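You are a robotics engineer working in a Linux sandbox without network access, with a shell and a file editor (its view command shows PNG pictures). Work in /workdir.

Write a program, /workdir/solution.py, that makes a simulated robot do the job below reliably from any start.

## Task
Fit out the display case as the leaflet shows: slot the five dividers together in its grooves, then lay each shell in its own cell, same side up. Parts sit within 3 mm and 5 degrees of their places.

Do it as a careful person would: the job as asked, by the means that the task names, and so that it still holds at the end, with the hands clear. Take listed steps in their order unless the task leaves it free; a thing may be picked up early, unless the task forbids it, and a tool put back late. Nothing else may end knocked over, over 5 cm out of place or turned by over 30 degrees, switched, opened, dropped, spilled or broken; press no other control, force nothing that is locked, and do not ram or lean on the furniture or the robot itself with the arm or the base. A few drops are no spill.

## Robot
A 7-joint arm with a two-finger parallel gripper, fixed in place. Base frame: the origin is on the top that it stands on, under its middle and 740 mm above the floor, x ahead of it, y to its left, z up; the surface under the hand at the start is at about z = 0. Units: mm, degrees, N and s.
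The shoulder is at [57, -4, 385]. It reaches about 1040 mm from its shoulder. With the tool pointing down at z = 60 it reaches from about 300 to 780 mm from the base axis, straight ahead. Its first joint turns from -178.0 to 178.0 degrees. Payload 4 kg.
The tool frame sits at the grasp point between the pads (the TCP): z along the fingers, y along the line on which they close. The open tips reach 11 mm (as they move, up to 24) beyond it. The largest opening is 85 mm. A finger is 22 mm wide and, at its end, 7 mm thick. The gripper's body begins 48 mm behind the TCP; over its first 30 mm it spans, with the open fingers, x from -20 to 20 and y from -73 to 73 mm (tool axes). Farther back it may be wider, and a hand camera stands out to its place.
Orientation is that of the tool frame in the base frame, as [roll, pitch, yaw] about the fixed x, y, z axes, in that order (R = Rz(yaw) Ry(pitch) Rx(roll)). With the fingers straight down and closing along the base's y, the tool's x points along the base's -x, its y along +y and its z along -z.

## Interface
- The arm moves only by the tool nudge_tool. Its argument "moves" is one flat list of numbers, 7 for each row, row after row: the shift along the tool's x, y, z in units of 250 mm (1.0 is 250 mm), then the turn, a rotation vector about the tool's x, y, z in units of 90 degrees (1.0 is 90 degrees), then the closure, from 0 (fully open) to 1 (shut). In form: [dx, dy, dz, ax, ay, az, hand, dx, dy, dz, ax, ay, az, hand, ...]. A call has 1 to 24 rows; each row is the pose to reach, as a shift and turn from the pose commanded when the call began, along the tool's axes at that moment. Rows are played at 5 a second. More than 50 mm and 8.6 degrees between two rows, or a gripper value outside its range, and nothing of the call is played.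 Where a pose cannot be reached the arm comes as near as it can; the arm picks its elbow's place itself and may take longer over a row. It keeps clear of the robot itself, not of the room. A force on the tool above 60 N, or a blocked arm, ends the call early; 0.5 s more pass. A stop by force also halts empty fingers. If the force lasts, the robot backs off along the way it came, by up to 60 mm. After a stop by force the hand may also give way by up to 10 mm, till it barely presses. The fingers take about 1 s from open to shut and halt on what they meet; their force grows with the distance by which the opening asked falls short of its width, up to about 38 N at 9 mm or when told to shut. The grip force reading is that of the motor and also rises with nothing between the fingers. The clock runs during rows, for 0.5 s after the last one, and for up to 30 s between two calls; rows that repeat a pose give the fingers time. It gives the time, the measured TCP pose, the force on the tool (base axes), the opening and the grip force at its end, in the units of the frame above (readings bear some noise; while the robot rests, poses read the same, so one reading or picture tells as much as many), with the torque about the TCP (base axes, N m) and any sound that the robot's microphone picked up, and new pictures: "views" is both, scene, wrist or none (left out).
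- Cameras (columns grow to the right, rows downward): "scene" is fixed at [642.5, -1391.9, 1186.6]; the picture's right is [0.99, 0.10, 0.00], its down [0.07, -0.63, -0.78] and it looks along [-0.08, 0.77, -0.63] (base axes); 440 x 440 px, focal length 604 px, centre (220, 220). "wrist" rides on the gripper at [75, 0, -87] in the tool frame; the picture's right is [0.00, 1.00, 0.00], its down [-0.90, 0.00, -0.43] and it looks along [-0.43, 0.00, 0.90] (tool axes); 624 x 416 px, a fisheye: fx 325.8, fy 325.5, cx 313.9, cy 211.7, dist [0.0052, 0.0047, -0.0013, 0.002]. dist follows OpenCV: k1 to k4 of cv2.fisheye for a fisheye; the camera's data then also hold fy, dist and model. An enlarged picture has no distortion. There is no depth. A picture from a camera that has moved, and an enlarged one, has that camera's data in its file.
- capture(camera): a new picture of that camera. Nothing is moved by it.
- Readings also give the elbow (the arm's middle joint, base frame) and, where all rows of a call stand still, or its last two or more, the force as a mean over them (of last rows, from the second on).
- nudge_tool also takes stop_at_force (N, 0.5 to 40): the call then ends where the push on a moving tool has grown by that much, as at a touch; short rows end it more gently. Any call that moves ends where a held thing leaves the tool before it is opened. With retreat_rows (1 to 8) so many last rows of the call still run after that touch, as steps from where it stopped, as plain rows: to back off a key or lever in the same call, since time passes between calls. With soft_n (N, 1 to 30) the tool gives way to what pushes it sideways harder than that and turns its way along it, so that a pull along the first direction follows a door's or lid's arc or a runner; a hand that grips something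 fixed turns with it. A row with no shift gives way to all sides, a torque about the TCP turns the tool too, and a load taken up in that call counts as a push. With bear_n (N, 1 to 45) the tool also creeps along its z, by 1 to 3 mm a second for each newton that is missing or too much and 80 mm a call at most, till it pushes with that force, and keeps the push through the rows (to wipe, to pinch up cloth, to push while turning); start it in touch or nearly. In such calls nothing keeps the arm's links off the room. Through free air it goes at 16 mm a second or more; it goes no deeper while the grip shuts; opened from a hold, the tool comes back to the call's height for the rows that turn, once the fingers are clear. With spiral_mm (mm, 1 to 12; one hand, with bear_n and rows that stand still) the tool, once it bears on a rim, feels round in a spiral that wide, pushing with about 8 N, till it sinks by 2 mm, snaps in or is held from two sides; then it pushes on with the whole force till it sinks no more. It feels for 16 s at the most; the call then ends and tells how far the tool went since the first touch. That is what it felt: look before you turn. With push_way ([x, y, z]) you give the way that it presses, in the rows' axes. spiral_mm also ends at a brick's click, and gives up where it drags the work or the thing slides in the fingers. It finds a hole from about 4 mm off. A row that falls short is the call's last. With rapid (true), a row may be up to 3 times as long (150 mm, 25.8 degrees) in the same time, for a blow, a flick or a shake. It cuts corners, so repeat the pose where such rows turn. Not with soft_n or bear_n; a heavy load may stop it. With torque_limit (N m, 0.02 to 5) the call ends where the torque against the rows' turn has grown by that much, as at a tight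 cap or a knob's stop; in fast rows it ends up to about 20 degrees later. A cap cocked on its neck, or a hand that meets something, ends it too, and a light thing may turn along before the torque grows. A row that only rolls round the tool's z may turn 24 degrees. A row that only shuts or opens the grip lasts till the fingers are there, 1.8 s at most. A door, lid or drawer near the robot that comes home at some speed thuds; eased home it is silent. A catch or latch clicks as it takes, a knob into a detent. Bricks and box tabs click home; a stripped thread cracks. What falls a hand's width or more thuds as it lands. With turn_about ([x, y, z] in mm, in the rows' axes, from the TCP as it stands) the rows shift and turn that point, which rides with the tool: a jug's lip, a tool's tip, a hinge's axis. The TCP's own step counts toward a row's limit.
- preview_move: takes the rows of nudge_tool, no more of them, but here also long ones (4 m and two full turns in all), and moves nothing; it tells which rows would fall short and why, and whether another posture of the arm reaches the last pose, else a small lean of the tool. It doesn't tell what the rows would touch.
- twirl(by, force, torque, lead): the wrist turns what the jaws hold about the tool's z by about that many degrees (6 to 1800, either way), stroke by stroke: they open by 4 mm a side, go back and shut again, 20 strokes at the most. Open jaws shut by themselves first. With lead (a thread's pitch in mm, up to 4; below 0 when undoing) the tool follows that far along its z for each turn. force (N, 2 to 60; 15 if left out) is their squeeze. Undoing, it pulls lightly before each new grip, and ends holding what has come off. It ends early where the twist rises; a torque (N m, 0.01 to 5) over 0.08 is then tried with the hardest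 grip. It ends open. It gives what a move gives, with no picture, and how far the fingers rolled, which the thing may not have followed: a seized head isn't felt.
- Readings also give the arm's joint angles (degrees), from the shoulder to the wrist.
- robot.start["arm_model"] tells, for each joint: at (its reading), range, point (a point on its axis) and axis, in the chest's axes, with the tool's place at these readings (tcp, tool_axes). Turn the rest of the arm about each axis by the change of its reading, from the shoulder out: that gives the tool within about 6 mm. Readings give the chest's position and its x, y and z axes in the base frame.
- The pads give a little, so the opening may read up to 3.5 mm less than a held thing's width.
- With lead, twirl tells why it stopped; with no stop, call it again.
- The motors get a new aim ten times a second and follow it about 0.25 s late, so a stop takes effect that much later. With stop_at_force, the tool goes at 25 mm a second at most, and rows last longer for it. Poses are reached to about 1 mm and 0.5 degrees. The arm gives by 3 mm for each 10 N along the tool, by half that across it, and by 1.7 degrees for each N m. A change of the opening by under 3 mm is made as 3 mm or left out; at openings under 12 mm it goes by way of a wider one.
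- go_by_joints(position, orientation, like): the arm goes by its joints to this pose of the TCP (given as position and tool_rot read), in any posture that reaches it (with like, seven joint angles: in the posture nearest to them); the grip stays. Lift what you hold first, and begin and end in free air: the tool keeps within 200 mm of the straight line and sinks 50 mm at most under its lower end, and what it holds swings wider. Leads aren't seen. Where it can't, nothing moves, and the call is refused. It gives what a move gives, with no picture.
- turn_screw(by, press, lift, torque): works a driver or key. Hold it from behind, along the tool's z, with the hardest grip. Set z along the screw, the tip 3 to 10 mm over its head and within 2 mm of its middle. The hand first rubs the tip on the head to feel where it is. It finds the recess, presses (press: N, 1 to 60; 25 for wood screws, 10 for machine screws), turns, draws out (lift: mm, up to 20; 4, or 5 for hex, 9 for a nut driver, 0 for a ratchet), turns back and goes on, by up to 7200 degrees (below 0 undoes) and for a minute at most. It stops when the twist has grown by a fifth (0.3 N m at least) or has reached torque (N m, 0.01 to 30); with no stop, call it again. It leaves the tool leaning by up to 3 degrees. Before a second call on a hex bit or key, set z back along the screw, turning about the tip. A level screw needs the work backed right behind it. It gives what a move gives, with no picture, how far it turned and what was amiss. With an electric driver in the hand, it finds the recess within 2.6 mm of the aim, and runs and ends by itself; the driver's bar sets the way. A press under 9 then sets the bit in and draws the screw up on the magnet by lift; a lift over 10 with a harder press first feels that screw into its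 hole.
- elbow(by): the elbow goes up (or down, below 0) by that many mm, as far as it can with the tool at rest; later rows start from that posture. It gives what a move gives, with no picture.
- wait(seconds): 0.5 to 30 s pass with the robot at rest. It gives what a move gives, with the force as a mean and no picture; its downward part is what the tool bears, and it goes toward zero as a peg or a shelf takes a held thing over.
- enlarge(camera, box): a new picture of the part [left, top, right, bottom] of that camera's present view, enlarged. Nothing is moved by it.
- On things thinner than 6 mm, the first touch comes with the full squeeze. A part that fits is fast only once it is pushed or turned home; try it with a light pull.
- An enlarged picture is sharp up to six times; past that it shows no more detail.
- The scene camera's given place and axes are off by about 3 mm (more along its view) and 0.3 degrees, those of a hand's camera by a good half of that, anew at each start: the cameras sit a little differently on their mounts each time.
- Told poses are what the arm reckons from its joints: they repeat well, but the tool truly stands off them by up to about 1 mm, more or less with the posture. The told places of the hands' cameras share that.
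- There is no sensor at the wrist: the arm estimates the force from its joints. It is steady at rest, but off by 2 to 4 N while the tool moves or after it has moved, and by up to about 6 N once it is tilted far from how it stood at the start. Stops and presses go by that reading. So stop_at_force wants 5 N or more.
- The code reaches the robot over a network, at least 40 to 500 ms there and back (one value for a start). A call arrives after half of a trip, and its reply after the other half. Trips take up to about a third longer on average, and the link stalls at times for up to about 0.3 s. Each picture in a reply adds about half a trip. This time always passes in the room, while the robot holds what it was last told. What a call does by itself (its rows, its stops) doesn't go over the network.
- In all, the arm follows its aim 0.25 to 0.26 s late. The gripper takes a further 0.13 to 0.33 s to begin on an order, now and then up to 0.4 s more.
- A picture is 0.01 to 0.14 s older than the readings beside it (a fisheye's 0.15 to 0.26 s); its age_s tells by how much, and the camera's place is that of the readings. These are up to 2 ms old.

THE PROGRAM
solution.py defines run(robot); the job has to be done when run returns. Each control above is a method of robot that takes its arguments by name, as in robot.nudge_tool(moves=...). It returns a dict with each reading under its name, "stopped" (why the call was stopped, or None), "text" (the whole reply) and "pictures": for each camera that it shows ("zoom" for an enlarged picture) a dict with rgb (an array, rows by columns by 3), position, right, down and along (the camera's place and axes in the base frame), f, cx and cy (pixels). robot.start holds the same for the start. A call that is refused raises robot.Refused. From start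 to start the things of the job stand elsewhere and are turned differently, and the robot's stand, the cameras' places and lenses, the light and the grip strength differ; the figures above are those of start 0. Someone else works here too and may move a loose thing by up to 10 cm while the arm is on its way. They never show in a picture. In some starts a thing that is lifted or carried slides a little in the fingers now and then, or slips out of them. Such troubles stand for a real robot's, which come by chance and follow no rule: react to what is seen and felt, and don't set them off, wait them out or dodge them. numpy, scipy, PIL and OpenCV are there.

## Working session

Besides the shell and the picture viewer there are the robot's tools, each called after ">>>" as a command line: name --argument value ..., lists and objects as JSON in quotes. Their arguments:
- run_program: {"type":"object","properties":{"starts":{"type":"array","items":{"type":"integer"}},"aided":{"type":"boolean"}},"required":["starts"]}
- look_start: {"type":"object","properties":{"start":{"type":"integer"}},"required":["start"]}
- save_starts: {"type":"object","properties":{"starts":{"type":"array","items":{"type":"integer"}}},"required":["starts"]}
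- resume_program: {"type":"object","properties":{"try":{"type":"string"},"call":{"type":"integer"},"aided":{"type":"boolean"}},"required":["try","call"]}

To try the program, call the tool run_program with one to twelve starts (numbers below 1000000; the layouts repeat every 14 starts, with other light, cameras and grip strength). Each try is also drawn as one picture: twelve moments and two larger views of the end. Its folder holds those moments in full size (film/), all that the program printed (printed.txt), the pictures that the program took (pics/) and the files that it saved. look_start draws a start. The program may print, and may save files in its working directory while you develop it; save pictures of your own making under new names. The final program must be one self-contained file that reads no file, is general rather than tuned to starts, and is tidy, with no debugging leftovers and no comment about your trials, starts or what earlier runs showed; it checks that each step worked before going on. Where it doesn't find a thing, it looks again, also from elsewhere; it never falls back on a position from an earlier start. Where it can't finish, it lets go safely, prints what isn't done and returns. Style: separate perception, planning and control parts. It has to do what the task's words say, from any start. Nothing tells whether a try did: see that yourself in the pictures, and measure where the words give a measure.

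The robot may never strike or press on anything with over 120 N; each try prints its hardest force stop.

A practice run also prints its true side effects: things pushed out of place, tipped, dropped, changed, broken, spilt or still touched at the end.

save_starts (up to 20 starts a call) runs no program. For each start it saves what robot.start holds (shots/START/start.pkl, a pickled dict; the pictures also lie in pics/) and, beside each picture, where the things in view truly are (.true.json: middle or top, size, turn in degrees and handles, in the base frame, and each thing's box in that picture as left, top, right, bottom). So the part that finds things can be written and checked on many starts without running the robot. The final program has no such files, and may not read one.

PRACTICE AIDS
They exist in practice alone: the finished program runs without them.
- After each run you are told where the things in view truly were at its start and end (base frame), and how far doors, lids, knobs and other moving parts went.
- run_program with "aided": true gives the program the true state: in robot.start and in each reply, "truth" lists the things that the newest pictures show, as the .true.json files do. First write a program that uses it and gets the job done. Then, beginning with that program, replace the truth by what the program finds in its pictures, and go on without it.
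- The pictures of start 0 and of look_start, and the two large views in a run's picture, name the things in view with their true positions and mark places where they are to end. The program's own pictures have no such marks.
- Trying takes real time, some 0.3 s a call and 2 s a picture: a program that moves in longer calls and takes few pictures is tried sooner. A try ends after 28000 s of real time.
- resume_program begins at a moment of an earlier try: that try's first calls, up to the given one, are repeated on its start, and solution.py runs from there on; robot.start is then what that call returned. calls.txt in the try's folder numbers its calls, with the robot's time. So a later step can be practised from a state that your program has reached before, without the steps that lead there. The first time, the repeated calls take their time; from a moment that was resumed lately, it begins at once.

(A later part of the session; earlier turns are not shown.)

```bash
cd /workdir; cat src/12_shells.py src/20_view.py src/22_coarse.py src/24_edges.py
```

```text
# ---------------------------------------------------------------------------------------------
# The shells as the leaflet shows them
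# ---------------------------------------------------------------------------------------------

@dataclass(frozen=True)
class Shell:
    """A shell's frame lies level at half its height; in its cell, that frame is square with the case.

    `tones` are against those of the felt. `grip` is the direction in which the jaws hold it steadily.
    `period` is the turn after which it looks the same. `radii` is its outline in tenths of a mm.
    """
    name: str
    column: int
    row: int
    height: float
    tones: tuple
    grip: float
    period: float
    radii: str

    @property
    def cell(self):
        return Pose([CELL_PITCH * (self.column - 1.5), CELL_PITCH * (1 - self.row), self.level])

    @property
    def level(self):
        return FLOOR + self.height / 2

    @cached_property
    def outline(self):
        """Evenly spaced points of the outline and their outward normals."""
        radii = np.array(self.radii.split(), float) / 10.0
        angles = np.linspace(0.0, 2 * np.pi, len(radii), endpoint=False)
        corners = radii * np.exp(1j * angles)
        run = np.cumsum(np.abs(corners - np.roll(corners, 1)))
        points = np.interp(np.linspace(0.0, run[-1], 180, endpoint=False), run, corners, period=run[-1])
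        normals = -1j * (np.roll(points, -1) - np.roll(points, 1))
        return [np.column_stack([c.real, c.imag, np.zeros(len(c))]) for c in (points, normals / np.abs(normals))]


SHELLS = (
    Shell("red scallop", 0, 0, 16.0, (0.9, -0.07, 0.2), 56.0, 360.0, """
        172 177 170 160 154 154 159 165 166 162 154 147 142 142 146 153 159 162 160 155 148 145 147 153 163 171 170
        163 157 155 161 167 168 160 149 145 143 144 144 143 139 135 130 126 125 128 128 129 131 132 133 134 135 137
        139 142 145 149 154 156 156 157 154 155 153 149 147 144 141 139 135 129 130 131 132 135 137 138 138 138 139
        139 142 150 158 162 161 157 157 162"""),
    Shell("white cockle", 1, 0, 22.0, (0.16, 0.05, 0.95), 145.0, 360.0, """
        143 150 151 145 142 147 152 149 141 140 146 150 146 138 138 145 149 146 138 137 145 150 146 139 139 147 149
        143 138 141 146 143 137 135 137 140 137 133 130 131 133 133 131 128 128 130 132 133 132 132 134 136 138 140
        142 143 145 147 148 149 149 149 149 148 147 145 144 142 140 139 138 137 136 134 133 133 135 136 134 133 133
        136 140 140 137 137 142 147 146 141"""),
    Shell("blue mussel", 2, 0, 17.0, (-0.06, 0.47, 0.1), 152.0, 360.0, """
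        121 126 132 139 145 152 160 167 174 180 185 190 194 196 198 199 199 198 195 192 187 181 175 167 158 149 142
        135 129 123 117 113 109 106 103 100 98 96 95 93 93 92 92 92 93 94 96 98 101 104 107 112 117 124 132 141 151
        163 177 190 197 193 182 168 156 145 136 128 122 116 111 108 104 102 99 98 96 95 95 95 95 95 96 98 100 103
        105 109 112 117"""),
    Shell("yellow clam", 3, 0, 17.0, (0.28, -0.63, 0.7), 58.0, 360.0, """
        168 163 161 155 152 149 144 141 140 136 133 133 132 129 128 130 131 130 130 132 135 136 137 142 145 147 152
        155 158 164 166 170 170 172 170 169 166 163 159 156 153 147 147 143 138 137 135 133 131 130 129 128 128 127
        127 127 127 127 128 128 127 127 126 126 126 126 126 126 127 127 128 129 130 132 134 137 140 142 146 150 153
        158 161 165 169 170 172 172 171 169"""),
    Shell("orange whelk", 0, 1, 20.0, (0.65, -0.63, 0.2), 125.0, 360.0, """
        126 134 142 149 161 174 182 190 197 201 205 204 202 196 185 162 153 147 147 145 139 138 138 136 134 130 127
        125 125 122 121 118 116 113 112 110 108 106 105 103 102 101 99 97 96 94 91 90 92 98 105 111 116 121 124 127
        141 155 173 192 184 161 139 130 116 102 99 96 93 90 87 84 80 77 74 71 68 68 67 68 71 76 82 86 91 96 103 108
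        114 121"""),
    Shell("violet snail", 1, 1, 22.0, (0.38, 0.51, 0.5), 91.0, 360.0, """
        154 155 155 155 154 152 150 148 145 142 137 132 128 122 116 111 104 98 94 92 92 92 92 93 95 96 99 102 104
        107 111 115 119 122 126 129 131 134 135 137 139 139 140 140 139 138 136 132 129 124 118 118 120 120 119 121
        123 125 124 118 114 110 105 104 104 102 101 98 96 97 100 105 109 111 115 120 123 126 130 133 136 139 142 143
        146 148 149 151 152 151"""),
    Shell("cream turret", 2, 1, 17.0, (0.33, -0.23, 0.5), 137.0, 360.0, """
        78 81 84 88 116 136 154 169 183 195 204 210 211 208 198 184 176 172 170 165 161 158 151 144 136 129 122 116
        108 101 93 85 77 68 64 63 63 64 64 65 66 67 68 70 70 71 72 72 72 72 74 83 93 102 109 114 135 149 179 205 202
        195 164 134 124 109 92 88 84 80 76 72 68 64 60 56 55 54 55 57 58 60 61 63 65 67 69 71 73 76"""),
    Shell("black periwinkle", 3, 1, 20.0, (0.15, 0.12, -0.15), 95.0, 360.0, """
        129 128 127 127 127 125 124 123 121 119 117 112 103 101 99 96 96 95 92 88 78 76 77 78 77 77 81 83 86 89 94
        98 102 106 109 118 122 125 129 132 135 137 138 139 139 140 140 140 137 132 131 128 122 117 113 113 111 110
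        111 110 111 113 113 115 118 117 116 116 120 127 128 129 129 129 130 130 129 129 129 129 128 128 129 129 128
        128 129 129 128 128"""),
    Shell("green urchin", 0, 2, 20.0, (-0.09, -0.32, 0.3), 132.0, 72.0, """
        151 150 148 147 146 146 145 145 146 146 147 147 148 149 149 149 148 147 146 145 144 143 142 142 142 142 142
        143 144 144 145 146 146 146 146 146 145 144 143 143 142 142 142 142 143 144 145 146 147 148 149 149 149 149
        148 148 147 147 146 146 146 146 147 148 149 150 151 152 153 153 153 153 152 151 150 149 149 148 148 148 149
        150 150 151 152 152 153 153 152 152"""),
    Shell("tiger cowrie", 1, 2, 20.0, (0.49, -0.35, 0.25), 150.0, 360.0, """
        136 139 143 146 150 155 159 163 166 170 173 175 177 178 179 179 178 177 175 171 168 165 161 157 153 149 145
        141 137 133 130 127 125 123 120 119 117 116 116 115 116 116 117 117 119 121 123 125 128 131 135 139 143 149
        154 160 165 170 173 176 177 177 175 171 166 162 156 151 146 142 138 134 131 128 126 124 122 120 120 119 119
        119 120 121 122 123 125 127 130 133"""),
    Shell("pink conch", 2, 2, 22.0, (0.5, 0.1, 0.8), 137.0, 360.0, """
        143 146 151 156 162 167 173 180 185 190 194 194 191 184 172 158 141 131 121 114 114 117 118 118 116 113 111
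        109 109 110 111 113 113 114 115 116 117 119 121 123 126 128 132 136 140 145 150 157 163 170 178 185 193 198
        202 200 199 195 194 194 191 188 191 192 191 185 182 177 173 168 162 157 153 148 144 140 138 135 133 131 130
        129 129 130 130 131 132 134 137 140"""),
    Shell("teal turban", 3, 2, 22.0, (-0.42, 0.06, 0.25), 108.0, 360.0, """
        157 160 163 165 166 167 167 165 164 161 158 153 149 143 136 130 121 115 113 110 110 111 111 111 113 115 117
        120 123 125 128 130 132 131 134 134 135 135 134 133 133 130 128 125 122 117 112 108 108 113 115 116 116 116
        120 127 130 137 145 145 132 124 114 110 103 94 92 93 92 90 88 87 86 84 81 80 81 86 90 94 100 105 115 122 127
        133 139 143 149 153"""),
)

# ---------------------------------------------------------------------------------------------
# Perception: pictures
# ---------------------------------------------------------------------------------------------

class View:
    """A picture with its camera. `hand` and `opening` tell where the fingers hide things."""

    def __init__(self, picture, hand=None, opening=FULL_OPENING):
        self.rgb = np.asarray(picture["rgb"], np.float32)
        self.focal = np.array([picture["f"], picture.get("fy", picture["f"])], float)
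        self.centre = np.array([picture["cx"], picture["cy"]], float)
        self.fisheye = np.array(picture["dist"], float) if picture.get("model") == "fisheye" else None
        axes = np.array([picture[name] for name in ("right", "down", "along")], float).T
        self.told = Pose(picture["position"], Rotation.from_matrix(axes).as_matrix())
        self.camera = self.told
        self.hand = hand
        self.opening = opening

    def remounted(self, mount):
        """The same picture, with its camera shifted and tilted by the six numbers of `mount`."""
        view = copy.copy(self)
        view.camera = self.told * Pose(mount[:3], Rotation.from_rotvec(mount[3:], degrees=True).as_matrix())
        return view

    def pixels(self, points):
        local = self.camera.local(points)
        if self.fisheye is None:
            plane = local[..., :2] / np.maximum(local[..., 2:], 1e-3)
        else:
            radius = np.linalg.norm(local[..., :2], axis=-1, keepdims=True) + 1e-9
            angle = np.arctan2(radius, local[..., 2:])
            plane = local[..., :2] / radius * angle * np.polyval([*self.fisheye[::-1], 1.0], angle ** 2)
        return plane * self.focal + self.centre

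    def sample(self, points):
        """Colours seen toward a two-dimensional array of points."""
        pixels = np.clip(self.pixels(points), -9.0, 9999.0).astype(np.float32)
        return cv2.remap(self.rgb, pixels[..., 0], pixels[..., 1], cv2.INTER_CUBIC,
                         borderMode=cv2.BORDER_REPLICATE).clip(0.0, 255.0)

    def sees(self, points, held=False):
        """Which points lie inside the picture and are not hidden by the hand."""
        pixels = self.pixels(points)
        inside = np.all((pixels > 2) & (pixels < np.array(self.rgb.shape[1::-1]) - 3), axis=-1)
        if self.hand is None:
            return inside
        rays = self.hand.local(points) - CAMERA_OFFSET
        tip, half = tip_depth(self.opening), self.opening / 2
        for x in (12.0, 0.0, -12.0):
            crossing = CAMERA_OFFSET + rays * ((x - CAMERA_OFFSET[0]) / np.minimum(rays[..., :1], -1e-3))
            side, depth = np.abs(crossing[..., 1]), crossing[..., 2]
            outer = half + np.where(depth > tip - 32.0, 18.0, 75.0)
            inside &= ~(((depth < tip + 4.0) & (side > half - 2.5) & (side < outer)) | (depth < -38.0))
        if held:
            inside &= np.abs(rays[..., 1]) > 0.07 * np.linalg.norm(rays, axis=-1)
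        return inside

    def footprint(self, points):
        """Size of one pixel at these points."""
        return np.linalg.norm(np.asarray(points) - self.camera.at, axis=-1) / self.focal[0]

    def plan(self, frame, half_size, pitch):
        """The picture redrawn on the plane of `frame`, rows along its v: points, colours, validity."""
        steps = [np.arange(-round(half / pitch), round(half / pitch) + 1) * pitch for half in half_size]
        u, v = np.meshgrid(*steps)
        points = frame.world(np.dstack([u, v, np.zeros_like(u)]))
        return points, self.sample(points), self.sees(points)


def tones(rgb):
    """Redness, blueness and brightness on a log scale, where a change of light is an offset."""
    logs = np.log(np.asarray(rgb, np.float32) + 8.0)
    return np.stack([logs[..., 0] - logs[..., 1], logs[..., 2] - logs[..., 1], logs.mean(-1)], -1)


def exposed(tone, gain):
    """The tones that a colour shows once it is brighter by `gain`, where a channel may be cut off."""
    red, blue, light = tone
    logs = np.array([red, 0.0, blue]) + light + gain - (red + blue) / 3
    return tones(np.minimum(np.exp(logs) - 8.0, 255.0))


def likeness(picture, tone, spread):
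    return np.exp(-0.5 * np.sum(((picture - tone) / spread) ** 2, axis=-1))


# ---------------------------------------------------------------------------------------------
# Perception: finding the case, the rack, the tray and the leaflet
# ---------------------------------------------------------------------------------------------

# Tones against those of the table's felt.
DARK_WOOD, LIGHT_WOOD = (0.55, -0.25, 0.15), (0.40, -0.30, 0.70)
LINING, RACK_BASE, TRAY_BASE = (0.20, 0.03, 0.65), (0.35, -0.05, -0.40), (0.17, 0.13, 0.22)
PAPER = (0.20, 0.05, 0.90)
TONE_WEIGHTS = np.array([1.0, 0.7, 0.3], np.float32)


@dataclass(frozen=True)
class Fixture:
    """How a thing looks from above: rectangles (u, v, size along u, size along v, tones)."""
    name: str
    height: float
    period: float
    patches: tuple

    def painted(self, pitch):
        half = [round((max(abs(p[i]) + p[i + 2] / 2 for p in self.patches) + 10.0) / pitch) for i in (0, 1)]
        u, v = np.meshgrid(*[np.arange(-n, n + 1) * pitch for n in half])
        picture = np.zeros(u.shape + (3,), np.float32)
        for mid_u, mid_v, size_u, size_v, tone in self.patches:
            cover = (np.clip((size_u / 2 - np.abs(u - mid_u)) / pitch + 0.5, 0, 1)
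                     * np.clip((size_v / 2 - np.abs(v - mid_v)) / pitch + 0.5, 0, 1))[..., None]
            picture += (cover * (tone - picture)).astype(np.float32)
        return picture


CASE = Fixture("case", 20.0, 360.0, (
    (0, 0, 2 * CASE_OUTSIDE[0], 2 * CASE_OUTSIDE[1], DARK_WOOD),
    (0, FRONT_PANEL[1] + 6, 2 * FRONT_PANEL[0], 12, DARK_WOOD),
    (0, 0, 2 * CASE_INSIDE[0], 2 * CASE_INSIDE[1], LINING)))
RACK = Fixture("rack", 15.0, 180.0, (
    (0, 0, *RACK_SIZE, LIGHT_WOOD),
    (0, 0, RACK_SIZE[0] - 10, RACK_SIZE[1] - 10, RACK_BASE),
    *((0, offset, length, 8, LIGHT_WOOD) for offset, length in RACK_SLOTS)))
TRAY = Fixture("tray", 10.0, 180.0, (
    (0, 0, *TRAY_SIZE, LIGHT_WOOD),
    (0, 0, TRAY_SIZE[0] - 10, TRAY_SIZE[1] - 10, TRAY_BASE)))


def felt_tones(picture, valid):
    """Tones of the felt: the greener half of what is seen."""
    seen = picture[valid]
    return np.median(seen[seen[:, 0] <= np.median(seen[:, 0])], axis=0)


def match_fixture(view, fixture, centre, span, yaws, pitch):
    """Best match of the fixture within `span` of `centre`: its correlation and its frame."""
    model = cv2.GaussianBlur(fixture.painted(pitch), (0, 0), 1.0) * TONE_WEIGHTS
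    half_model = np.array(model.shape[1::-1]) // 2
    radius = span + np.hypot(*half_model) * pitch
    points, colours, valid = view.plan(Pose([*centre[:2], fixture.height]), (radius, radius), pitch)
    if valid.sum() < 100:
        return 0.0, Pose.flat(*centre[:2], 0.0)
    picture = tones(colours)
    picture = np.clip(picture - felt_tones(picture, valid), -1.0, 1.0) * valid[..., None]
    picture = cv2.GaussianBlur(picture.astype(np.float32), (0, 0), 1.0) * TONE_WEIGHTS
    middle, size = picture.shape[0] // 2, 2 * (half_model + int(span / pitch)) + 1
    best = (-1.0, None)
    for yaw in yaws:
        spin = turn("z", yaw)[:2, :2]
        warp = np.column_stack([spin, middle - spin @ (size // 2)])
        turned = cv2.warpAffine(picture, warp, tuple(map(int, size)), flags=cv2.INTER_LINEAR | cv2.WARP_INVERSE_MAP)
        _, score, _, place = cv2.minMaxLoc(cv2.matchTemplate(turned, model, cv2.TM_CCOEFF_NORMED))
        if score > best[0]:
            at = centre[:2] + spin @ (place + half_model - size // 2) * pitch
            best = (score, Pose.flat(*at, yaw))
    return best


def find_fixture(view, fixture, centre, span):
    """Searches coarsely over all turns, then finely about the best one and its reverse."""
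    _, rough = match_fixture(view, fixture, np.asarray(centre), span, np.arange(0.0, 180.0, 4.0), 6.0)
    yaws = [rough.yaw + flip + d for flip in np.arange(0.0, fixture.period, 180.0) for d in np.arange(-4.0, 4.1)]
    return match_fixture(view, fixture, rough.at, 20.0, yaws, 2.0)



def find_leaflet(view, case, felt):
    """The leaflet's frame: on its foot edge, with y pointing into it. Unseen, it counts as close behind the case."""
    points, colours, valid = view.plan(case * Pose([0.0, 250.0, 0.0]), (400.0, 140.0), 2.0)
    paper = valid & np.all(np.abs(tones(colours) - felt - PAPER) < (0.17, 0.17, 0.45), axis=-1)
    paper = cv2.morphologyEx(paper.astype(np.uint8), cv2.MORPH_OPEN, np.ones((3, 3)))
    count, labels, stats, _ = cv2.connectedComponentsWithStats(paper)
    foot = Pose([0.0, 145.0, 0.0])
    if count > 1:
        sheet = case.local(points[labels == 1 + stats[1:, cv2.CC_STAT_AREA].argmax()])[:, :2].astype(np.float32)
        corners = cv2.approxPolyDP(cv2.convexHull(sheet), 6.0, True)[:, 0]
        sides = np.roll(corners, -1, axis=0) - corners
        front = sides[:, 0].argmax()
        if sides[front, 0] > 250.0:
            foot = Pose.flat(*corners[front], bearing(sides[front]))
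    return case * foot * Pose(np.zeros(3), turn("x", -LEAFLET_LEAN))

# ---------------------------------------------------------------------------------------------
# Perception: fitting edges
# ---------------------------------------------------------------------------------------------

LEAVING_DARK_WOOD = (-1.0, 1.0, 0.0)
LEAVING_LIGHT_WOOD = (-1.0, -0.3, 1.0)
ANY_CHANGE_OF_TONE = (0.0, 0.0, 0.0)
DEEP_SHADOW = 70.0
ENOUGH_SUPPORT = 0.38
MOUNT_SPREAD = np.array([1.7, 1.7, 2.5, 0.2, 0.2, 0.2])


def edge(start, end, normal, contrast, spacing=6.0):
    """Rows of samples along a level edge: point, normal, colour weights and half a sample's length."""
    start, end = np.array(start, float), np.array(end, float)
    length = np.linalg.norm(end - start)
    count = max(1, round(length / spacing))
    points = start + (np.arange(count)[:, None] + 0.5) / count * (end - start)
    return np.hstack([points, np.tile([*normal, 0.0, *contrast, 0.4 * length / count], (count, 1))])


def vertex(before, peak, after):
    """Where the parabola through three samples peaks, in steps from the middle one."""
    return 0.5 * (after - before) / np.maximum(2 * peak - before - after, 1e-6)


class Trace:
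    """Where a view shows the edge samples of a thing expected at `frame`."""

    def __init__(self, view, frame, samples, reach, held=False):
        points, normals = frame.world(samples[:, :3]), samples[:, 3:6] @ frame.axes.T
        margin = min(reach, 3.0) * normals
        seen = view.sees(points + margin, held) & view.sees(points - margin, held)
        self.view, self.sought, self.found = view, samples[seen], np.zeros(seen.sum(), bool)
        self.samples, self.rays, self.pixel = np.zeros((0, 10)), np.zeros((0, 3)), np.zeros(0)
        if seen.any():
            self._search(frame, points[seen], normals[seen], reach)

    def _search(self, frame, points, normals, reach):
        pixel = self.view.footprint(points)
        step = max(np.median(pixel) / 2, 0.1)
        count = int(reach / step) + 1
        across = np.arange(-count - 6, count + 7) * step
        along = np.cross(frame.axes[:, 2], normals) * self.sought[:, 9:]
        lines = points[:, None] + across[:, None] * normals[:, None]
        colours = np.mean([self.view.sample(lines + t * along[:, None]) for t in np.linspace(-1, 1, 7)], axis=0)
        change, shading = (gaussian_filter1d(values, 2.0, axis=1, order=1)[:, 6:-6]
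                           for values in (colours, tones(colours) * (200.0, 200.0, 60.0)))
        slope = np.where(self.sought[:, None, 6:9].any(axis=-1),
                         np.einsum("nkc,nc->nk", change, self.sought[:, 6:9]), np.linalg.norm(shading, axis=-1))
        rows, best = np.arange(len(points)), slope[:, 1:-1].argmax(1) + 1
        before, peak, after = (slope[rows, best + d] for d in (-1, 0, 1))
        offset = (best - count + vertex(before, peak, after)) * step
        self.found = (peak > 0.6) & (peak >= before) & (peak >= after)
        self.samples, self.pixel = self.sought[self.found], np.maximum(pixel[self.found], 0.25)
        self.rays = self.view.camera.local((points + offset[:, None] * normals)[self.found])

    def misfit(self, frame, camera=None):
        """Distance of each traced point from its edge, in pixels, were the thing at `frame`."""
        camera = frame.inverse() * (camera or self.view.camera)
        rays = self.rays @ camera.axes.T
        hits = camera.at + rays * ((self.samples[:, 2] - camera.at[2]) / rays[:, 2])[:, None]
        return np.sum((hits - self.samples[:, :3]) * self.samples[:, 3:6], axis=1) / self.pixel

    def agreeing(self, frame, pixels=1.5):
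        """Which of the visible samples agree with `frame`."""
        mask = self.found.copy()
        mask[self.found] = np.abs(self.misfit(frame)) < pixels
        return mask

    def support(self, frame, pixels=1.5):
        return self.agreeing(frame, pixels).sum() / max(len(self.sought), 1)

    def support_both_ways(self, frame):
        """The share of agreeing samples along the axis where it is least; those lost in shadow don't count."""
        agreeing = self.agreeing(frame)
        if not agreeing.any():
            return 0.0
        lit = self.view.sample(frame.world(self.sought[None, :, :3]))[0].max(axis=-1) > DEEP_SHADOW
        axes = np.abs(self.sought[:, 3:5])
        return np.min((agreeing @ axes + 2.0) / ((agreeing | lit) @ axes + 4.0)) * min(1.0, agreeing.sum() / 40)


def solve(misfit, spread, start=None):
    """Robust least squares for parameters that scatter about zero by `spread`."""
    spread = np.asarray(spread, float)
    values = np.zeros(len(spread)) if start is None else np.array(start, float)
    for _ in range(10):
        errors = misfit(values)
        if len(errors) == 0:
            break
        slopes = np.column_stack([(misfit(values + 1e-3 * unit) - errors) / 1e-3 for unit in np.eye(len(values))])
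        weights = 1.0 / (1.0 + (errors / max(1.0, 3.0 * np.median(np.abs(errors)))) ** 2) ** 2
        normal = slopes.T @ (slopes * weights[:, None]) + np.diag(spread ** -2)
        values -= np.linalg.solve(normal, slopes.T @ (weights * errors) + values / spread ** 2)
    return values


def case_edges(eye):
    """Outlines of the case's walls as a camera at `eye` (case frame) sees them."""
    (in_u, in_v), (out_u, out_v) = CASE_INSIDE, CASE_OUTSIDE
    rows = []
    for side in (-1, 1):
        z = CASE_RIM if side * eye[0] < out_u else 0.0
        rows.append(edge((side * out_u, -95, z), (side * out_u, 95, z), (side, 0), LEAVING_DARK_WOOD))
        z = FLOOR if side * eye[0] < in_u else CASE_RIM
        rows.append(edge((side * in_u, -80, z), (side * in_u, 80, z), (-side, 0), LEAVING_DARK_WOOD))
        z = FLOOR if side * eye[1] < in_v else CASE_RIM
        rows.append(edge((-110, side * in_v, z), (110, side * in_v, z), (0, -side), LEAVING_DARK_WOOD))
    z = CASE_RIM if eye[1] < out_v else 0.0
    rows.append(edge((-125, out_v, z), (125, out_v, z), (0, 1), LEAVING_DARK_WOOD))
    _, front, top = FRONT_PANEL
    z = top if eye[1] > front else 0.0
    rows.append(edge((-125, front, z), (125, front, z), (0, -1), LEAVING_DARK_WOOD))
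    return np.vstack(rows)


def rack_edges(eye):
    """Outlines of the rack's rim as a camera at `eye` (rack frame) sees them."""
    rows = []
    for out, across in (([1, 0], [0, 1]), ([-1, 0], [0, 1]), ([0, 1], [1, 0]), ([0, -1], [1, 0])):
        out, half = np.array(out), np.multiply(across, RACK_SIZE) / 2 - np.multiply(across, 10.0)
        outer = out * RACK_SIZE / 2
        inner = outer - RIM_WIDTH * out
        z = RIM_TOP if (eye[:2] - outer) @ out < 0 else 0.0
        rows.append(edge((*(outer - half), z), (*(outer + half), z), out, LEAVING_LIGHT_WOOD))
        z = FLOOR if (eye[:2] - inner) @ out < 0 else RIM_TOP
        rows.append(edge((*(inner - half), z), (*(inner + half), z), -out, LEAVING_LIGHT_WOOD))
    return np.vstack(rows)


def fit_edges(view, frame, edges, doubt, held=False):
    """Refines the frame of the case or the rack, which may be off by `doubt`; gives it and its support.

    The height is fitted too, though not kept: an error in it would make opposite walls disagree.
    """
    samples, values = edges(frame.local(view.camera.at)), np.zeros(4)
    for reach in [r for r in (12.0, 6.0, 3.0) if r <= 3.0 * doubt] + [2.0, 1.5]:
        trace = Trace(view, frame * Pose.flat(*values), samples, reach, held)
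        values = solve(lambda v: trace.misfit(frame * Pose.flat(*v)), [doubt, doubt, doubt / 2, 0.7], values)
    fit_edges.z = values[3]  #D
    return frame * Pose.flat(*values[:3]), trace.support_both_ways(frame * Pose.flat(*values))


def fit_mount(views, case):
    """How the hand camera sits on its mount, from views of the case under different headings.

    Gives the mount, the case's frame and the support in the view that agrees least.
    """
    def cameras(values):
        slips = values[9:].reshape(-1, 3)
        return [view.remounted(values[3:9]).camera.shifted(slip) for view, slip in zip(views, slips)]

    def misfits(values):
        frame = case * Pose.flat(*values[:3])
        return [trace.misfit(frame, camera) for trace, camera in zip(traces, cameras(values))]

    spread = np.concatenate([[5.0, 5.0, 2.0], MOUNT_SPREAD, np.full(3 * len(views), 0.3)])
    values = np.zeros(len(spread))
    for reach in (9.0, 4.0, 2.0):
        frame = case * Pose.flat(*values[:3])
        traces = [Trace(view.remounted(values[3:9]), frame, case_edges(frame.local(view.camera.at)), reach)
                  for view in views]
        values = solve(lambda v: np.concatenate(misfits(v)), spread, values)
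    support = min(np.sum(np.abs(errors) < 1.5) / max(len(trace.sought), 1)
                  for trace, errors in zip(traces, misfits(values)))
    print('mount', values.round(2).tolist(), round(support, 2))  #D
    return values[3:9], case * Pose.flat(*values[:3]), support
```

```bash
cd /workdir; cat src/26_divider.py src/27_stray.py src/28_shell.py src/40_plan.py
```

```text
# ---------------------------------------------------------------------------------------------
# Perception: dividers (frame: origin in the middle of the top face, x along it)
# ---------------------------------------------------------------------------------------------

def divider_sides(length, eye, contrast):
    """Outlines of a standing divider as a camera at `eye` (its own frame) sees them."""
    rows, half = [], length / 2 - 2.0
    for sign in (-1, 1):
        side = sign * DIVIDER_THICKNESS / 2
        z = 0.0 if sign * (eye[1] - side) < 0 else -DIVIDER_HEIGHT
        rows.append(edge((-half, side, z), (half, side, z), (0, sign), contrast, 4.0))
    return np.vstack(rows)


def fit_divider(view, divider, length, doubt, contrast=LEAVING_LIGHT_WOOD):
    """Refines a divider's frame sideways and in yaw; gives the frame and its support."""
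    values = np.zeros(2)
    for reach in [r for r in (12.0, 4.0) if r <= 3.0 * doubt] + [1.5, 1.0]:
        frame = divider * Pose.flat(0, *values)
        trace = Trace(view, frame, divider_sides(length, frame.local(view.camera.at), contrast), reach)
        values = solve(lambda v: trace.misfit(divider * Pose.flat(0, *v)), [doubt, doubt / 2], values)
    divider = divider * Pose.flat(0, *values)
    return divider, trace.support(divider) * min(1.0, len(trace.sought) / 20)


def end_offset(view, divider, length, reach):
    """How far along itself the divider lies from its frame, by its -x end; None if that is not seen.

    The end is where the picture brightens on the divider's line but not beside it.
    """
    step = 0.25
    offsets = np.arange(-reach, reach, step)
    x, y = np.meshgrid(offsets - length / 2, [-1.0, 0.0, 1.0, -4.5, 4.5])
    points = divider.world(np.dstack([x, y, np.zeros_like(x)]))
    rise = gaussian_filter1d(view.sample(points)[..., 1], 1.6, axis=1, order=1)
    on_line, beside = rise[:3].mean(0), rise[3:].mean(0)
    before, peak, after = on_line[:-2], on_line[1:-1], on_line[2:]
    strength = (peak - beside[1:-1].clip(0.0)) * ((peak >= before) & (peak >= after) & view.sees(points[1, 1:-1]))
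    best = strength.argmax()
    return float(offsets[best + 1] + step * vertex(before, peak, after)[best]) if strength[best] > 2.5 else None


# ---------------------------------------------------------------------------------------------
# Perception: a divider that has fallen or been moved
# ---------------------------------------------------------------------------------------------

STRAY_LEVEL = 15.0
OVEREXPOSED = 248.0
FELT_SPREAD = (0.09, 0.12, 0.9)
MOUNTING_PLATE = Block(Pose([0.0, 0.0, PLATE_TOP]), (*2 * PLATE_CORNER, 21.0), False)


def pale_wood(picture, reddest):
    """From 1 where the tones, against the felt's, are those of a divider to -1 where they are not."""
    red, blue, light = np.moveaxis(picture, -1, 0)
    margins = [0.15 * (light - 0.75) - blue - 0.055, reddest - red, red - 0.08, light + 0.4]
    wood = np.clip(np.min(margins, axis=0) / 0.04, -1.0, 1.0).astype(np.float32)
    return cv2.morphologyEx(wood, cv2.MORPH_OPEN, np.ones((3, 3)))


def glare(picture, burnt):
    """Where the tones, against the felt's, show something narrow so bright that its colour is washed out."""
    red, blue, light = np.moveaxis(picture, -1, 0)
    bright = (light > 0.65) & (blue < 0.11) & ((red > 0.06) | burnt)
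    return cv2.morphologyEx(bright.astype(np.uint8), cv2.MORPH_TOPHAT, np.ones((33, 33))) > 0


def bare_felt(view, felt):
    """Points where the view shows the felt, a little away from other things and from the table's wooden border."""
    points, colours, valid = view.plan(Pose([*view.camera.at[:2], 0.0]), (700.0, 700.0), 4.0)
    is_felt = valid & np.all(np.abs(tones(colours) - felt) < FELT_SPREAD, axis=-1)
    return points[cv2.erode(is_felt.astype(np.uint8), np.ones((5, 5))) > 0]


class WoodMap:
    """A view redrawn on a level plane in millimetre steps: 1 for pale wood, -1 for none, 0 where it can't tell."""

    def __init__(self, view, plane, half_size, felt, leaflet, known):
        self.plane, self.eye, self.middle = plane, plane.local(view.camera.at), np.round(half_size)
        points, colours, valid = view.plan(plane, half_size, 1.0)
        self.values = np.zeros(valid.shape, np.float32)
        picture, burnt = tones(colours) - felt, colours[..., 1] > OVEREXPOSED
        pale, dark = ([block.corners for block in known if block.pale == kind] for kind in (True, False))
        on_dark = self._cover([MOUNTING_PLATE.corners, *dark])
        wood = pale_wood(picture, np.where(on_dark, 0.37, 0.48))
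        wood = np.where(on_dark | burnt, wood.clip(0.0), wood)
        wood[glare(picture, burnt) & ~self._cover([MOUNTING_PLATE.corners, np.vstack(dark)])] = 1.0
        on_table = self._cover([np.vstack([bare_felt(view, felt), *pale, *dark])])
        valid &= on_table & ~self._cover(pale) & (leaflet.local(points)[..., 1] < -22.0)
        self.values[valid] = wood[valid]
        self.running_sum = np.cumsum(self.values, axis=0)

    def _cover(self, bodies):
        covered = np.zeros(self.values.shape, np.uint8)
        for corners in bodies:
            cv2.fillConvexPoly(covered, self.outline(corners).round().astype(np.int32), 1)
        return cv2.dilate(covered, np.ones((5, 5))) > 0

    def places(self, points):
        """Columns and rows at which these points show."""
        rays = self.plane.local(points) - self.eye
        return (self.eye[:2] - rays[:, :2] * self.eye[2] / rays[:, 2:] + self.middle).astype(np.float32)

    def outline(self, corners):
        return cv2.convexHull(self.places(corners))[:, 0]

    def total(self, block):
        """Sum of the values within the block's outline."""
        corners = self.outline(block.corners)
        sides = np.roll(corners, -1, axis=0) - corners
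        points = corners[:, None] + sides[:, None] * np.arange(0.005, 1.0, 0.01, dtype=np.float32)[:, None]
        sums = cv2.remap(self.running_sum, points[..., 0], points[..., 1] - 0.5, cv2.INTER_LINEAR,
                         borderMode=cv2.BORDER_REPLICATE)
        return float(-sums.mean(axis=1) @ sides[:, 0])


def find_bar(wood, length, span):
    """The level frame of the best bar of unexplained wood within `span` of the map's middle; None if there is none."""
    half = np.array([span + length / 2, span + DIVIDER_HEIGHT]).astype(int)
    best, frame = 1.2 * length, None
    for yaw in np.arange(-90.0, 90.0, 1.5):
        spin = turn("z", yaw)[:2, :2]
        turned = cv2.warpAffine(wood.values, np.column_stack([spin, wood.middle - spin @ half]),
                                tuple(map(int, 2 * half + 1)), flags=cv2.INTER_LINEAR | cv2.WARP_INVERSE_MAP)
        for width in (7, 21):
            sums = cv2.matchTemplate(turned, np.ones((width, int(length) | 1), np.float32), cv2.TM_CCORR)
            _, total, _, place = cv2.minMaxLoc(sums)
            if total > best:
                at = spin @ (place - np.array(sums.shape[::-1]) // 2)
                best, frame = total, wood.plane * Pose.flat(*at, yaw)
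    return frame


def fit_stray(maps, divider):
    """The divider's frame, in any posture, from maps that lie along it; None if they don't show it."""
    def frame_at(values):
        return maps[0].plane * Pose(values[:3], turn("ZYX", values[3:])) * MIDDLE.inverse()

    def misfit(values):
        block, askew = divider.block(frame_at(values)), np.sin(np.radians(2.0 * values[5])) ** 2
        return 3.0 * divider.length * askew - sum(wood.total(block) for wood in maps)

    bounds = [(-30, 30), (-16, 16), (1.0 - STRAY_LEVEL, 55.0 - STRAY_LEVEL), (-5, 5), (-18, 18), (-120, 120)]
    result = differential_evolution(misfit, bounds, tol=1e-3, seed=0, polish=False)
    frame = frame_at(result.x)
    print('   stray', result.x.round(1), [round(wood.total(divider.block(frame)) / divider.length, 1) for wood in maps], result.nfev)  #D
    if sorted(wood.total(divider.block(frame)) for wood in maps)[-2] < 2.5 * divider.length:
        return None
    if is_upright(frame):
        return frame
    shifted = [side * Pose([shift, 0.0, 0.0]) for side in (frame, rolled(frame, 180.0)) for shift in range(-24, 25)]
    print('   notches', np.reshape([notch_evidence(maps, divider, each) for each in shifted], (2, -1)).max(1).round(), np.argmax([notch_evidence(maps, divider, each) for each in shifted]) % 49 - 24)  #D
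    return max(shifted, key=lambda each: notch_evidence(maps, divider, each))


def notch_evidence(maps, divider, frame):
    """How much less wood the maps show at the notches of a flat divider than next to them."""
    def wood_at(points):
        patches = [Block(frame * Pose(point + 4.0 * UP), (4.0, 0.0, 8.0)) for point in points]
        return sum(wood.total(patch) for wood, patch in product(maps, patches))

    beside = np.array([7.0, 0.0, 0.0])
    return (wood_at(divider.notches + beside) + wood_at(divider.notches - beside)) / 2 - wood_at(divider.notches)


# ---------------------------------------------------------------------------------------------
# Perception: shells
# ---------------------------------------------------------------------------------------------

SHELL_RADIUS = 25.0
FAINT_EDGE = 0.08
FAINT_DETAIL = 0.08
EXPOSURES = (-0.4, 0.0, 0.3, 0.6)
SHELL_TONE_SPREAD = np.array([0.16, 0.18, 0.45], np.float32)


def shell_cues(colours, shell, felt, pitch):
    """Per pixel: the direction of its edge, as a doubled angle, and its likeness to the shell."""
    smooth = cv2.GaussianBlur(np.sqrt(colours + 4.0), (0, 0), 0.8)
    along_v, along_u = np.gradient(smooth, axis=(0, 1))
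    uu, vv, uv = (along_u ** 2).sum(-1), (along_v ** 2).sum(-1), (along_u * along_v).sum(-1)
    edges = np.dstack([uu - vv, 2 * uv]) / (uu + vv + FAINT_EDGE)[..., None]
    detail = np.abs(smooth - cv2.GaussianBlur(smooth, (0, 0), 1.8 / pitch)).mean(-1)
    plain = np.clip(1.5 - cv2.GaussianBlur(detail, (0, 0), 1.5 / pitch) / FAINT_DETAIL, 0.0, 1.0)
    picture, looks = tones(colours), [exposed(felt + shell.tones, gain) for gain in EXPOSURES]
    own = np.max([likeness(picture, look, SHELL_TONE_SPREAD) for look in looks], axis=0)
    tray = likeness(picture, felt + TRAY_BASE, SHELL_TONE_SPREAD)
    return edges, own * (1.0 - plain * tray ** 0.25)


def shell_patterns(shell, yaw, pitch):
    """Weights that average the cues over the outline and over the inside of a shell at this turn."""
    half = round(SHELL_RADIUS / pitch)
    points, normals = ((part @ turn("z", yaw).T)[:, :2] for part in shell.outline)
    edges = np.zeros((2 * half + 1, 2 * half + 1, 2), np.float32)
    columns, rows = np.round(points / pitch + half).astype(int).T
    np.add.at(edges, (rows, columns), np.column_stack([normals ** 2 @ [1, -1], 2 * normals.prod(axis=1)]))
    core = np.round((points - 1.5 * normals) / pitch + half).astype(np.int32)
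    inside = cv2.fillPoly(np.zeros(edges.shape[:2], np.float32), [core], 1.0)
    return edges / len(points), inside / inside.sum()


def match_shell(view, shell, felt, centre, span, yaw_step, pitch):
    """Places within `span` of `centre`, how well the shell matches at each (1 at best), and at what turn."""
    points, colours, valid = view.plan(Pose([*centre[:2], shell.level]), [span + SHELL_RADIUS] * 2, pitch)
    edges, colour = shell_cues(colours, shell, felt, pitch)
    cues = (edges * valid[..., None]).astype(np.float32), (colour * valid).astype(np.float32)
    yaws, scores = np.arange(0.0, shell.period, yaw_step), []
    for yaw in yaws:
        outline, inside = (cv2.matchTemplate(cue, pattern, cv2.TM_CCORR)
                           for cue, pattern in zip(cues, shell_patterns(shell, yaw, pitch)))
        scores.append((0.2 + 0.8 * outline) * inside)
    half = round(SHELL_RADIUS / pitch)
    return points[half:-half, half:-half], np.max(scores, axis=0), yaws[np.argmax(scores, axis=0)]


def best_match(points, scores, yaws):
    best = np.unravel_index(scores.argmax(), scores.shape)
    return float(scores[best]), Pose(points[best], turn("z", yaws[best]))


def find_shells(view, felt, centre, span, leaflet, avoid):
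    """Score and rough frame of each shell: the clearest first, none on another, on the leaflet or near `avoid`."""
    matches = {shell: match_shell(view, shell, felt, centre, span, 9.0, 1.0) for shell in SHELLS}
    places = matches[SHELLS[0]][0]
    free = (leaflet.local(places)[..., 1] < 0.0) & (cKDTree(avoid[:, :2]).query(places[..., :2])[0] > 8.0)
    found = {}
    while matches:
        bests = {shell: best_match(points, scores * free, yaws) for shell, (points, scores, yaws) in matches.items()}
        shell = max(bests, key=lambda each: bests[each][0])
        found[shell] = bests[shell]
        free &= np.linalg.norm((places - found[shell][1].at)[..., :2], axis=-1) > 17.0
        del matches[shell]
    return found


def fit_shell(view, shell, felt, centre):
    """The shell's frame from an enlarged picture; None if it doesn't lie there as in the leaflet."""
    score, frame = best_match(*match_shell(view, shell, felt, centre, 9.0, 3.0, 0.4))
    points, normals = shell.outline
    samples = np.hstack([points, normals, np.tile([*ANY_CHANGE_OF_TONE, 0.3], (len(points), 1))])
    values = np.zeros(3)
    for reach in (1.2, 0.8, 0.8):
        trace = Trace(view, frame * Pose.flat(*values), samples, reach)
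        values = solve(lambda v: trace.misfit(frame * Pose.flat(*v)), [1.0, 1.0, 15.0], values)
    frame = frame * Pose.flat(*values)
    print('   fit', shell.name, frame.at[:2].round(1), round(frame.yaw, 1), round(score, 2), round(trace.support(frame, 2.0), 2))  #D
    return frame if score > 0.25 and trace.support(frame, 2.0) > 0.68 else None


# ---------------------------------------------------------------------------------------------
# Planning: the hand
# ---------------------------------------------------------------------------------------------

FIRST_JOINT_AXIS = np.array([60.0, 0.0, 0.0])
SHOULDER = np.array([60.0, 0.0, 385.0])
WRIST = np.array([0.0, 0.0, -309.5])  # in tool axes
EASY_STRETCH = (275.0, 712.0)  # from the shoulder to the wrist
EASY_RADIUS = 500.0

# Balls that enclose the hand and the wrist, in tool axes: x, y, z and radius.
HAND_BALLS = np.array([[*CAMERA_OFFSET, 40.0], [0.0, 50.0, -60.0, 30.0], [0.0, -50.0, -60.0, 30.0],
                       [0.0, 0.0, -150.0, 55.0], [0.0, 0.0, -300.0, 70.0]])


def camera_over(point, height, heading, lean=CAMERA_PITCH):
    hand = Pose.hand([0.0, 0.0, 0.0], heading, lean)
    return hand.shifted(np.array([point[0], point[1], height]) - hand.world(CAMERA_OFFSET))


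def fingertips_at(point, heading, lean, opening):
    """The hand with the lowest corners of its fingertips at the height of `point`, about that point."""
    middle = point + PAD_WIDTH / 2 * abs(np.sin(np.radians(lean))) * UP
    return Pose.hand(middle, heading, lean) * Pose([0.0, 0.0, -tip_depth(opening)])


def viewpoints(point, height, case, lean):
    """Hand poses with the camera above `point` and the hand away from the leaflet, easy ones first.

    Later ones look from further out or further in, for a point that is too near or too far.
    """
    radial = (point - FIRST_JOINT_AXIS) * [1, 1, 0]
    toward_easy = np.sign(EASY_RADIUS - np.linalg.norm(radial)) * direction(bearing(radial))
    for shift in (0.0, 50.0, 100.0, 160.0):
        hands = [camera_over(point + shift * toward_easy, height, case.yaw + heading, lean)
                 for heading in (-90, -50, -130, -10, -170)]
        yield from sorted(hands, key=lambda hand: abs(np.hypot(*(hand.at - FIRST_JOINT_AXIS)[:2]) - EASY_RADIUS))


def last_joint(hand):
    """Roughly the angle of the wrist's last joint."""
    return wrap(180.0 - bearing(hand.at - FIRST_JOINT_AXIS) + hand.heading)


def is_comfortable(hand):
    """True while the elbow is neither stretched nor folded, so that the hand follows its aim."""
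    return EASY_STRETCH[0] < np.linalg.norm(hand.world(WRIST) - SHOULDER) < EASY_STRETCH[1]


def clear_of_leaflet(hand, leaflet):
    return np.all(leaflet.local(hand.world(HAND_BALLS[:, :3]))[:, 1] + HAND_BALLS[:, 3] < 0.0)


def finger_clearance(hand, opening, obstacles):
    """Least gap between the room that the fingers sweep as they shut and the obstacle points that they reach below."""
    x, y, z = hand.local(obstacles).T
    gaps = [np.maximum(np.abs(x) - half_width, np.abs(y) - opening / 2 - thickness)[tip_depth(opening) - z > start]
            for start, half_width, thickness in FINGER_PARTS]
    return np.min(np.concatenate(gaps), initial=20.0)


def room_to_open(hand, width, obstacles):
    """An opening that shares the room about a thing between both sides of the fingers; None if there is too little."""
    for gap in (8.0, 5.0, 3.5, 2.5, 1.75, 1.0):
        if finger_clearance(hand, width + 2 * gap, obstacles) > 0.5 * (gap - 1.0):
            return width + 2 * gap
    return None


# ---------------------------------------------------------------------------------------------
# Planning: dividers
# ---------------------------------------------------------------------------------------------

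# Heights of a divider's lower edge above the floor.
ENTERED, ABOVE_CLIPS, ABOVE_ALL = 12.0, 28.0, 80.0

CROSSINGS = tuple(np.array([u * CELL_PITCH, v * CELL_PITCH / 2, DIVIDER_TOP])
                  for u, v in ((-1, 1), (-1, -1), (0, -1), (0, 1), (1, 1), (1, -1)))

# On the table before the case a divider stands for a new grip.
REGRIP_PLACE = Pose([0.0, -185.0, DIVIDER_HEIGHT])
# Seen from its seat, a short divider stands here on the long ones, with no notch over another.
SQUARING_PLACE = Pose([16.0, 12.0, DIVIDER_HEIGHT])

# Grips as (place along the divider, lean). With a fitting grip the camera sees the divider's end.
FITTING_GRIPS = {LONG: ((-35.0, 15.0), (-35.0, 20.0), (-25.0, 25.0)), SHORT: ((-5.0, 12.0), (-5.0, 20.0))}
FETCHING_GRIPS = ((0.0, 20.0), (0.0, 30.0), (30.0, 25.0), (52.0, 20.0), (60.0, 25.0), (70.0, 30.0), (78.0, 30.0),
                  (78.0, 35.0), (78.0, 45.0), (84.0, 55.0))
DRAW = 20.0  # for a divider that is taken by its end, beside the mounting plate

# A flat divider is laid on the front panel with one end jutting out, and taken there by its faces.
OVERHANG, SIDE_GRIP_ELEVATION = 42.0, 28.0


def divider_grip(frame, place, lean):
    """Away from the middle the fingers stay above the rack's clips."""
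    depth = 16.0 if abs(place) < 40.0 else 13.0
    return fingertips_at(frame.world([place, 0.0, -depth]), frame.yaw, lean, DIVIDER_THICKNESS)


def sidestep(frame, length):
    """The shortest level shift that takes a divider well out from under the robot's mounting plate."""
    points = frame.world(segment((-length / 2, 0.0, 0.0), (length / 2, 0.0, 0.0)))
    shifts = (size * direction(angle) for size in np.arange(0.0, 800.0, 5.0) for angle in (0.0, 45.0, 90.0))
    return next(shift for shift in shifts if (np.abs(points + shift)[:, :2] > PLATE_CORNER + 35.0).any(axis=1).all())


def way_down(hand, frame, length, draw):
    """Hand poses from high above a divider down to `hand`; backward, they lift it and `draw` it along a little."""
    drawn = draw * direction(hand.heading)
    aside = hand.shifted(drawn + sidestep(frame.shifted(drawn), length))
    return [aside.raised(ABOVE_ALL), aside.raised(ABOVE_CLIPS + 6.0), hand.shifted(drawn).raised(ABOVE_CLIPS), hand]


def squared_in_jaws(hold):
    """A divider's frame in the hand once the jaws have pressed flat on its faces or on its edges."""
    middle = hold * MIDDLE
    along = middle.axes[:, 0] * [1, 0, 1]
    along /= np.linalg.norm(along)
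    across = np.array([[0.0, 1.0, 0.0], np.cross(along, [0.0, 1.0, 0.0])])
    face = max([*across, *-across], key=lambda axis: axis @ middle.axes[:, 1])
    return Pose(middle.at * [1, 0, 1], np.column_stack([along, face, np.cross(along, face)])) * MIDDLE.inverse()


def stray_grips(frame, length, leaflet, obstacles):
    """Grips from above on a divider in any posture, as (hand, opening), the best first."""
    centre_line = Pose((frame * MIDDLE).at, turn("ZY", [frame.yaw, -np.degrees(np.arcsin(frame.axes[2, 0]))]))
    width, height = np.abs(centre_line.axes.T @ frame.axes)[1:, 1:] @ (DIVIDER_THICKNESS, DIVIDER_HEIGHT)
    depth = 3.0 if is_upright(frame) else height / 2 + 3.0
    beside = obstacles[np.abs(centre_line.local(obstacles)[:, 1]) > width / 2 - 3.0]
    places = np.linspace(14.0 - length / 2, length / 2 - 14.0, 29)
    choices = sorted(product(places, (0.0, 15.0, 30.0, 45.0)), key=lambda each: abs(each[0]) + 2.0 * each[1])
    for least_gap, (place, lean) in product((5.0, 1.75), choices):
        grip = fingertips_at(np.array([place, 0.0, -depth]), 0.0, lean, width)
        for hand in sorted((centre_line * grip, centre_line * END_FOR_END * grip), key=lambda h: abs(last_joint(h))):
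            if is_comfortable(hand) and clear_of_leaflet(hand, leaflet):
                opening = room_to_open(hand, width, beside)
                if opening and opening >= width + 2 * least_gap:
                    yield hand, opening


def on_panel(case, length, end):
    """A flat divider's frame on the front panel, with its top to the front and x toward the jutting `end` (1 or -1)."""
    half, face, top = FRONT_PANEL
    middle = [end * (half + OVERHANG - length / 2), (face - CASE_OUTSIDE[1]) / 2, top + DIVIDER_THICKNESS / 2]
    return case * Pose(middle, turn("x", 90.0) @ turn("z", 90.0 - 90.0 * end)) * MIDDLE.inverse()


def side_grip(frame, length, heading):
    """The hand that comes from the front, slanting, to take the jutting end of a divider on the panel.

    Also gives the divider's frame once the jaws have rolled it to that slant.
    """
    slanted = rolled(frame, -SIDE_GRIP_ELEVATION * np.sign(frame.axes[2, 1])).raised(4.0)
    return slanted * fingertips_at(np.array([length / 2 - 16.0, 0.0, -19.0]), heading, 0.0, DIVIDER_THICKNESS), slanted


def level_hands(place, hold):
    """Hand poses that point down and put a held divider at `place`, one way round or the other."""
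    hands = [side * hold.inverse() for side in (place, place * END_FOR_END)]
    return [hand for hand in hands if hand.axes[2, 2] < -0.65]


def stirring(hand, depth):
    """Poses that sink by `depth` in widening circles, so that an end caught on a wall passes over its groove."""
    return [hand.shifted((0.8 + 1.4 * t) * direction(1260.0 * t) - t * depth * UP)
            for t in np.linspace(0.0, 1.0, 22)] + [hand.raised(-depth)]


def misalignment(frame, seat, length):
    """A divider's error along its seat, across it, and by its turn at the ends."""
    error = seat.inverse() * frame
    return np.abs([error.at[0], error.at[1], np.radians(wrap(error.yaw, 180.0)) * length / 2])


def is_in_grooves(frame, seat, length, proud):
    """True if both ends of the divider are in the grooves or clips of `seat`, and no more than `proud` above it."""
    along, across, ends = misalignment(frame, seat, length)
    highest = seat.local(frame.world([[-length / 2, 0.0, 0.0], [length / 2, 0.0, 0.0]]))[:, 2].max()
    return is_upright(frame) and along < 8.0 and across + ends < 3.0 and highest < proud


# ---------------------------------------------------------------------------------------------
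# Planning: shells
# ---------------------------------------------------------------------------------------------

FINGERTIP_HEIGHT = FLOOR + 2.5
SHELL_LEANS = (0.0, 10.0, 14.0, 18.0, 26.0, 34.0)


@dataclass(frozen=True)
class ShellGrip:
    """The hand's pose in the shell's frame, and the shell's width between the jaws."""
    hand: Pose
    width: float


def shell_grip(shell, angle, heading, lean):
    """A grip that closes along `angle` in the shell's frame; `heading` is square to that."""
    points = shell.outline[0]
    closing, along = direction(angle), direction(angle + 90.0)
    extent = points @ closing
    middle = closing * (extent.max() + extent.min()) / 2 + along * np.mean(points @ along)
    width = np.ptp(extent)
    return ShellGrip(fingertips_at(middle + (FINGERTIP_HEIGHT - shell.level) * UP, heading, lean, width), width)


def shell_grips(shell, frame, goal, leaflet, obstacles):
    """Grips whose fingers fit both where the shell lies and where it is to go, the steadiest first."""
    def fits(hand, width):
        return is_comfortable(hand) and clear_of_leaflet(hand, leaflet) and room_to_open(hand, width, obstacles)

    for twist, lean in product(sorted(np.arange(-84.0, 91.0, 6.0), key=abs), SHELL_LEANS):
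        angle = shell.grip + twist
        grips = [shell_grip(shell, angle, angle + side, signed) for side in (-90.0, 90.0) for signed in {lean, -lean}]
        for grip in sorted(grips, key=lambda g: max(abs(last_joint(end * g.hand)) for end in (frame, goal))):
            if fits(frame * grip.hand, grip.width) and fits(goal * grip.hand, grip.width):
                yield grip


def relay_places(frame, tray, taken):
    """Free places on the tray for a shell that no one grip can bring to its cell, the easiest to reach first."""
    points = [tray.world([u, v, frame.at[2]]) for u, v in product((-60.0, -30.0, 0.0), np.arange(-90.0, 91.0, 30.0))]
    for point in sorted(points, key=lambda each: abs(np.hypot(*(each - FIRST_JOINT_AXIS)[:2]) - EASY_RADIUS)):
        if all(np.linalg.norm(point - other.at) > 48.0 for other in taken):
            yield Pose(point, frame.axes)
```

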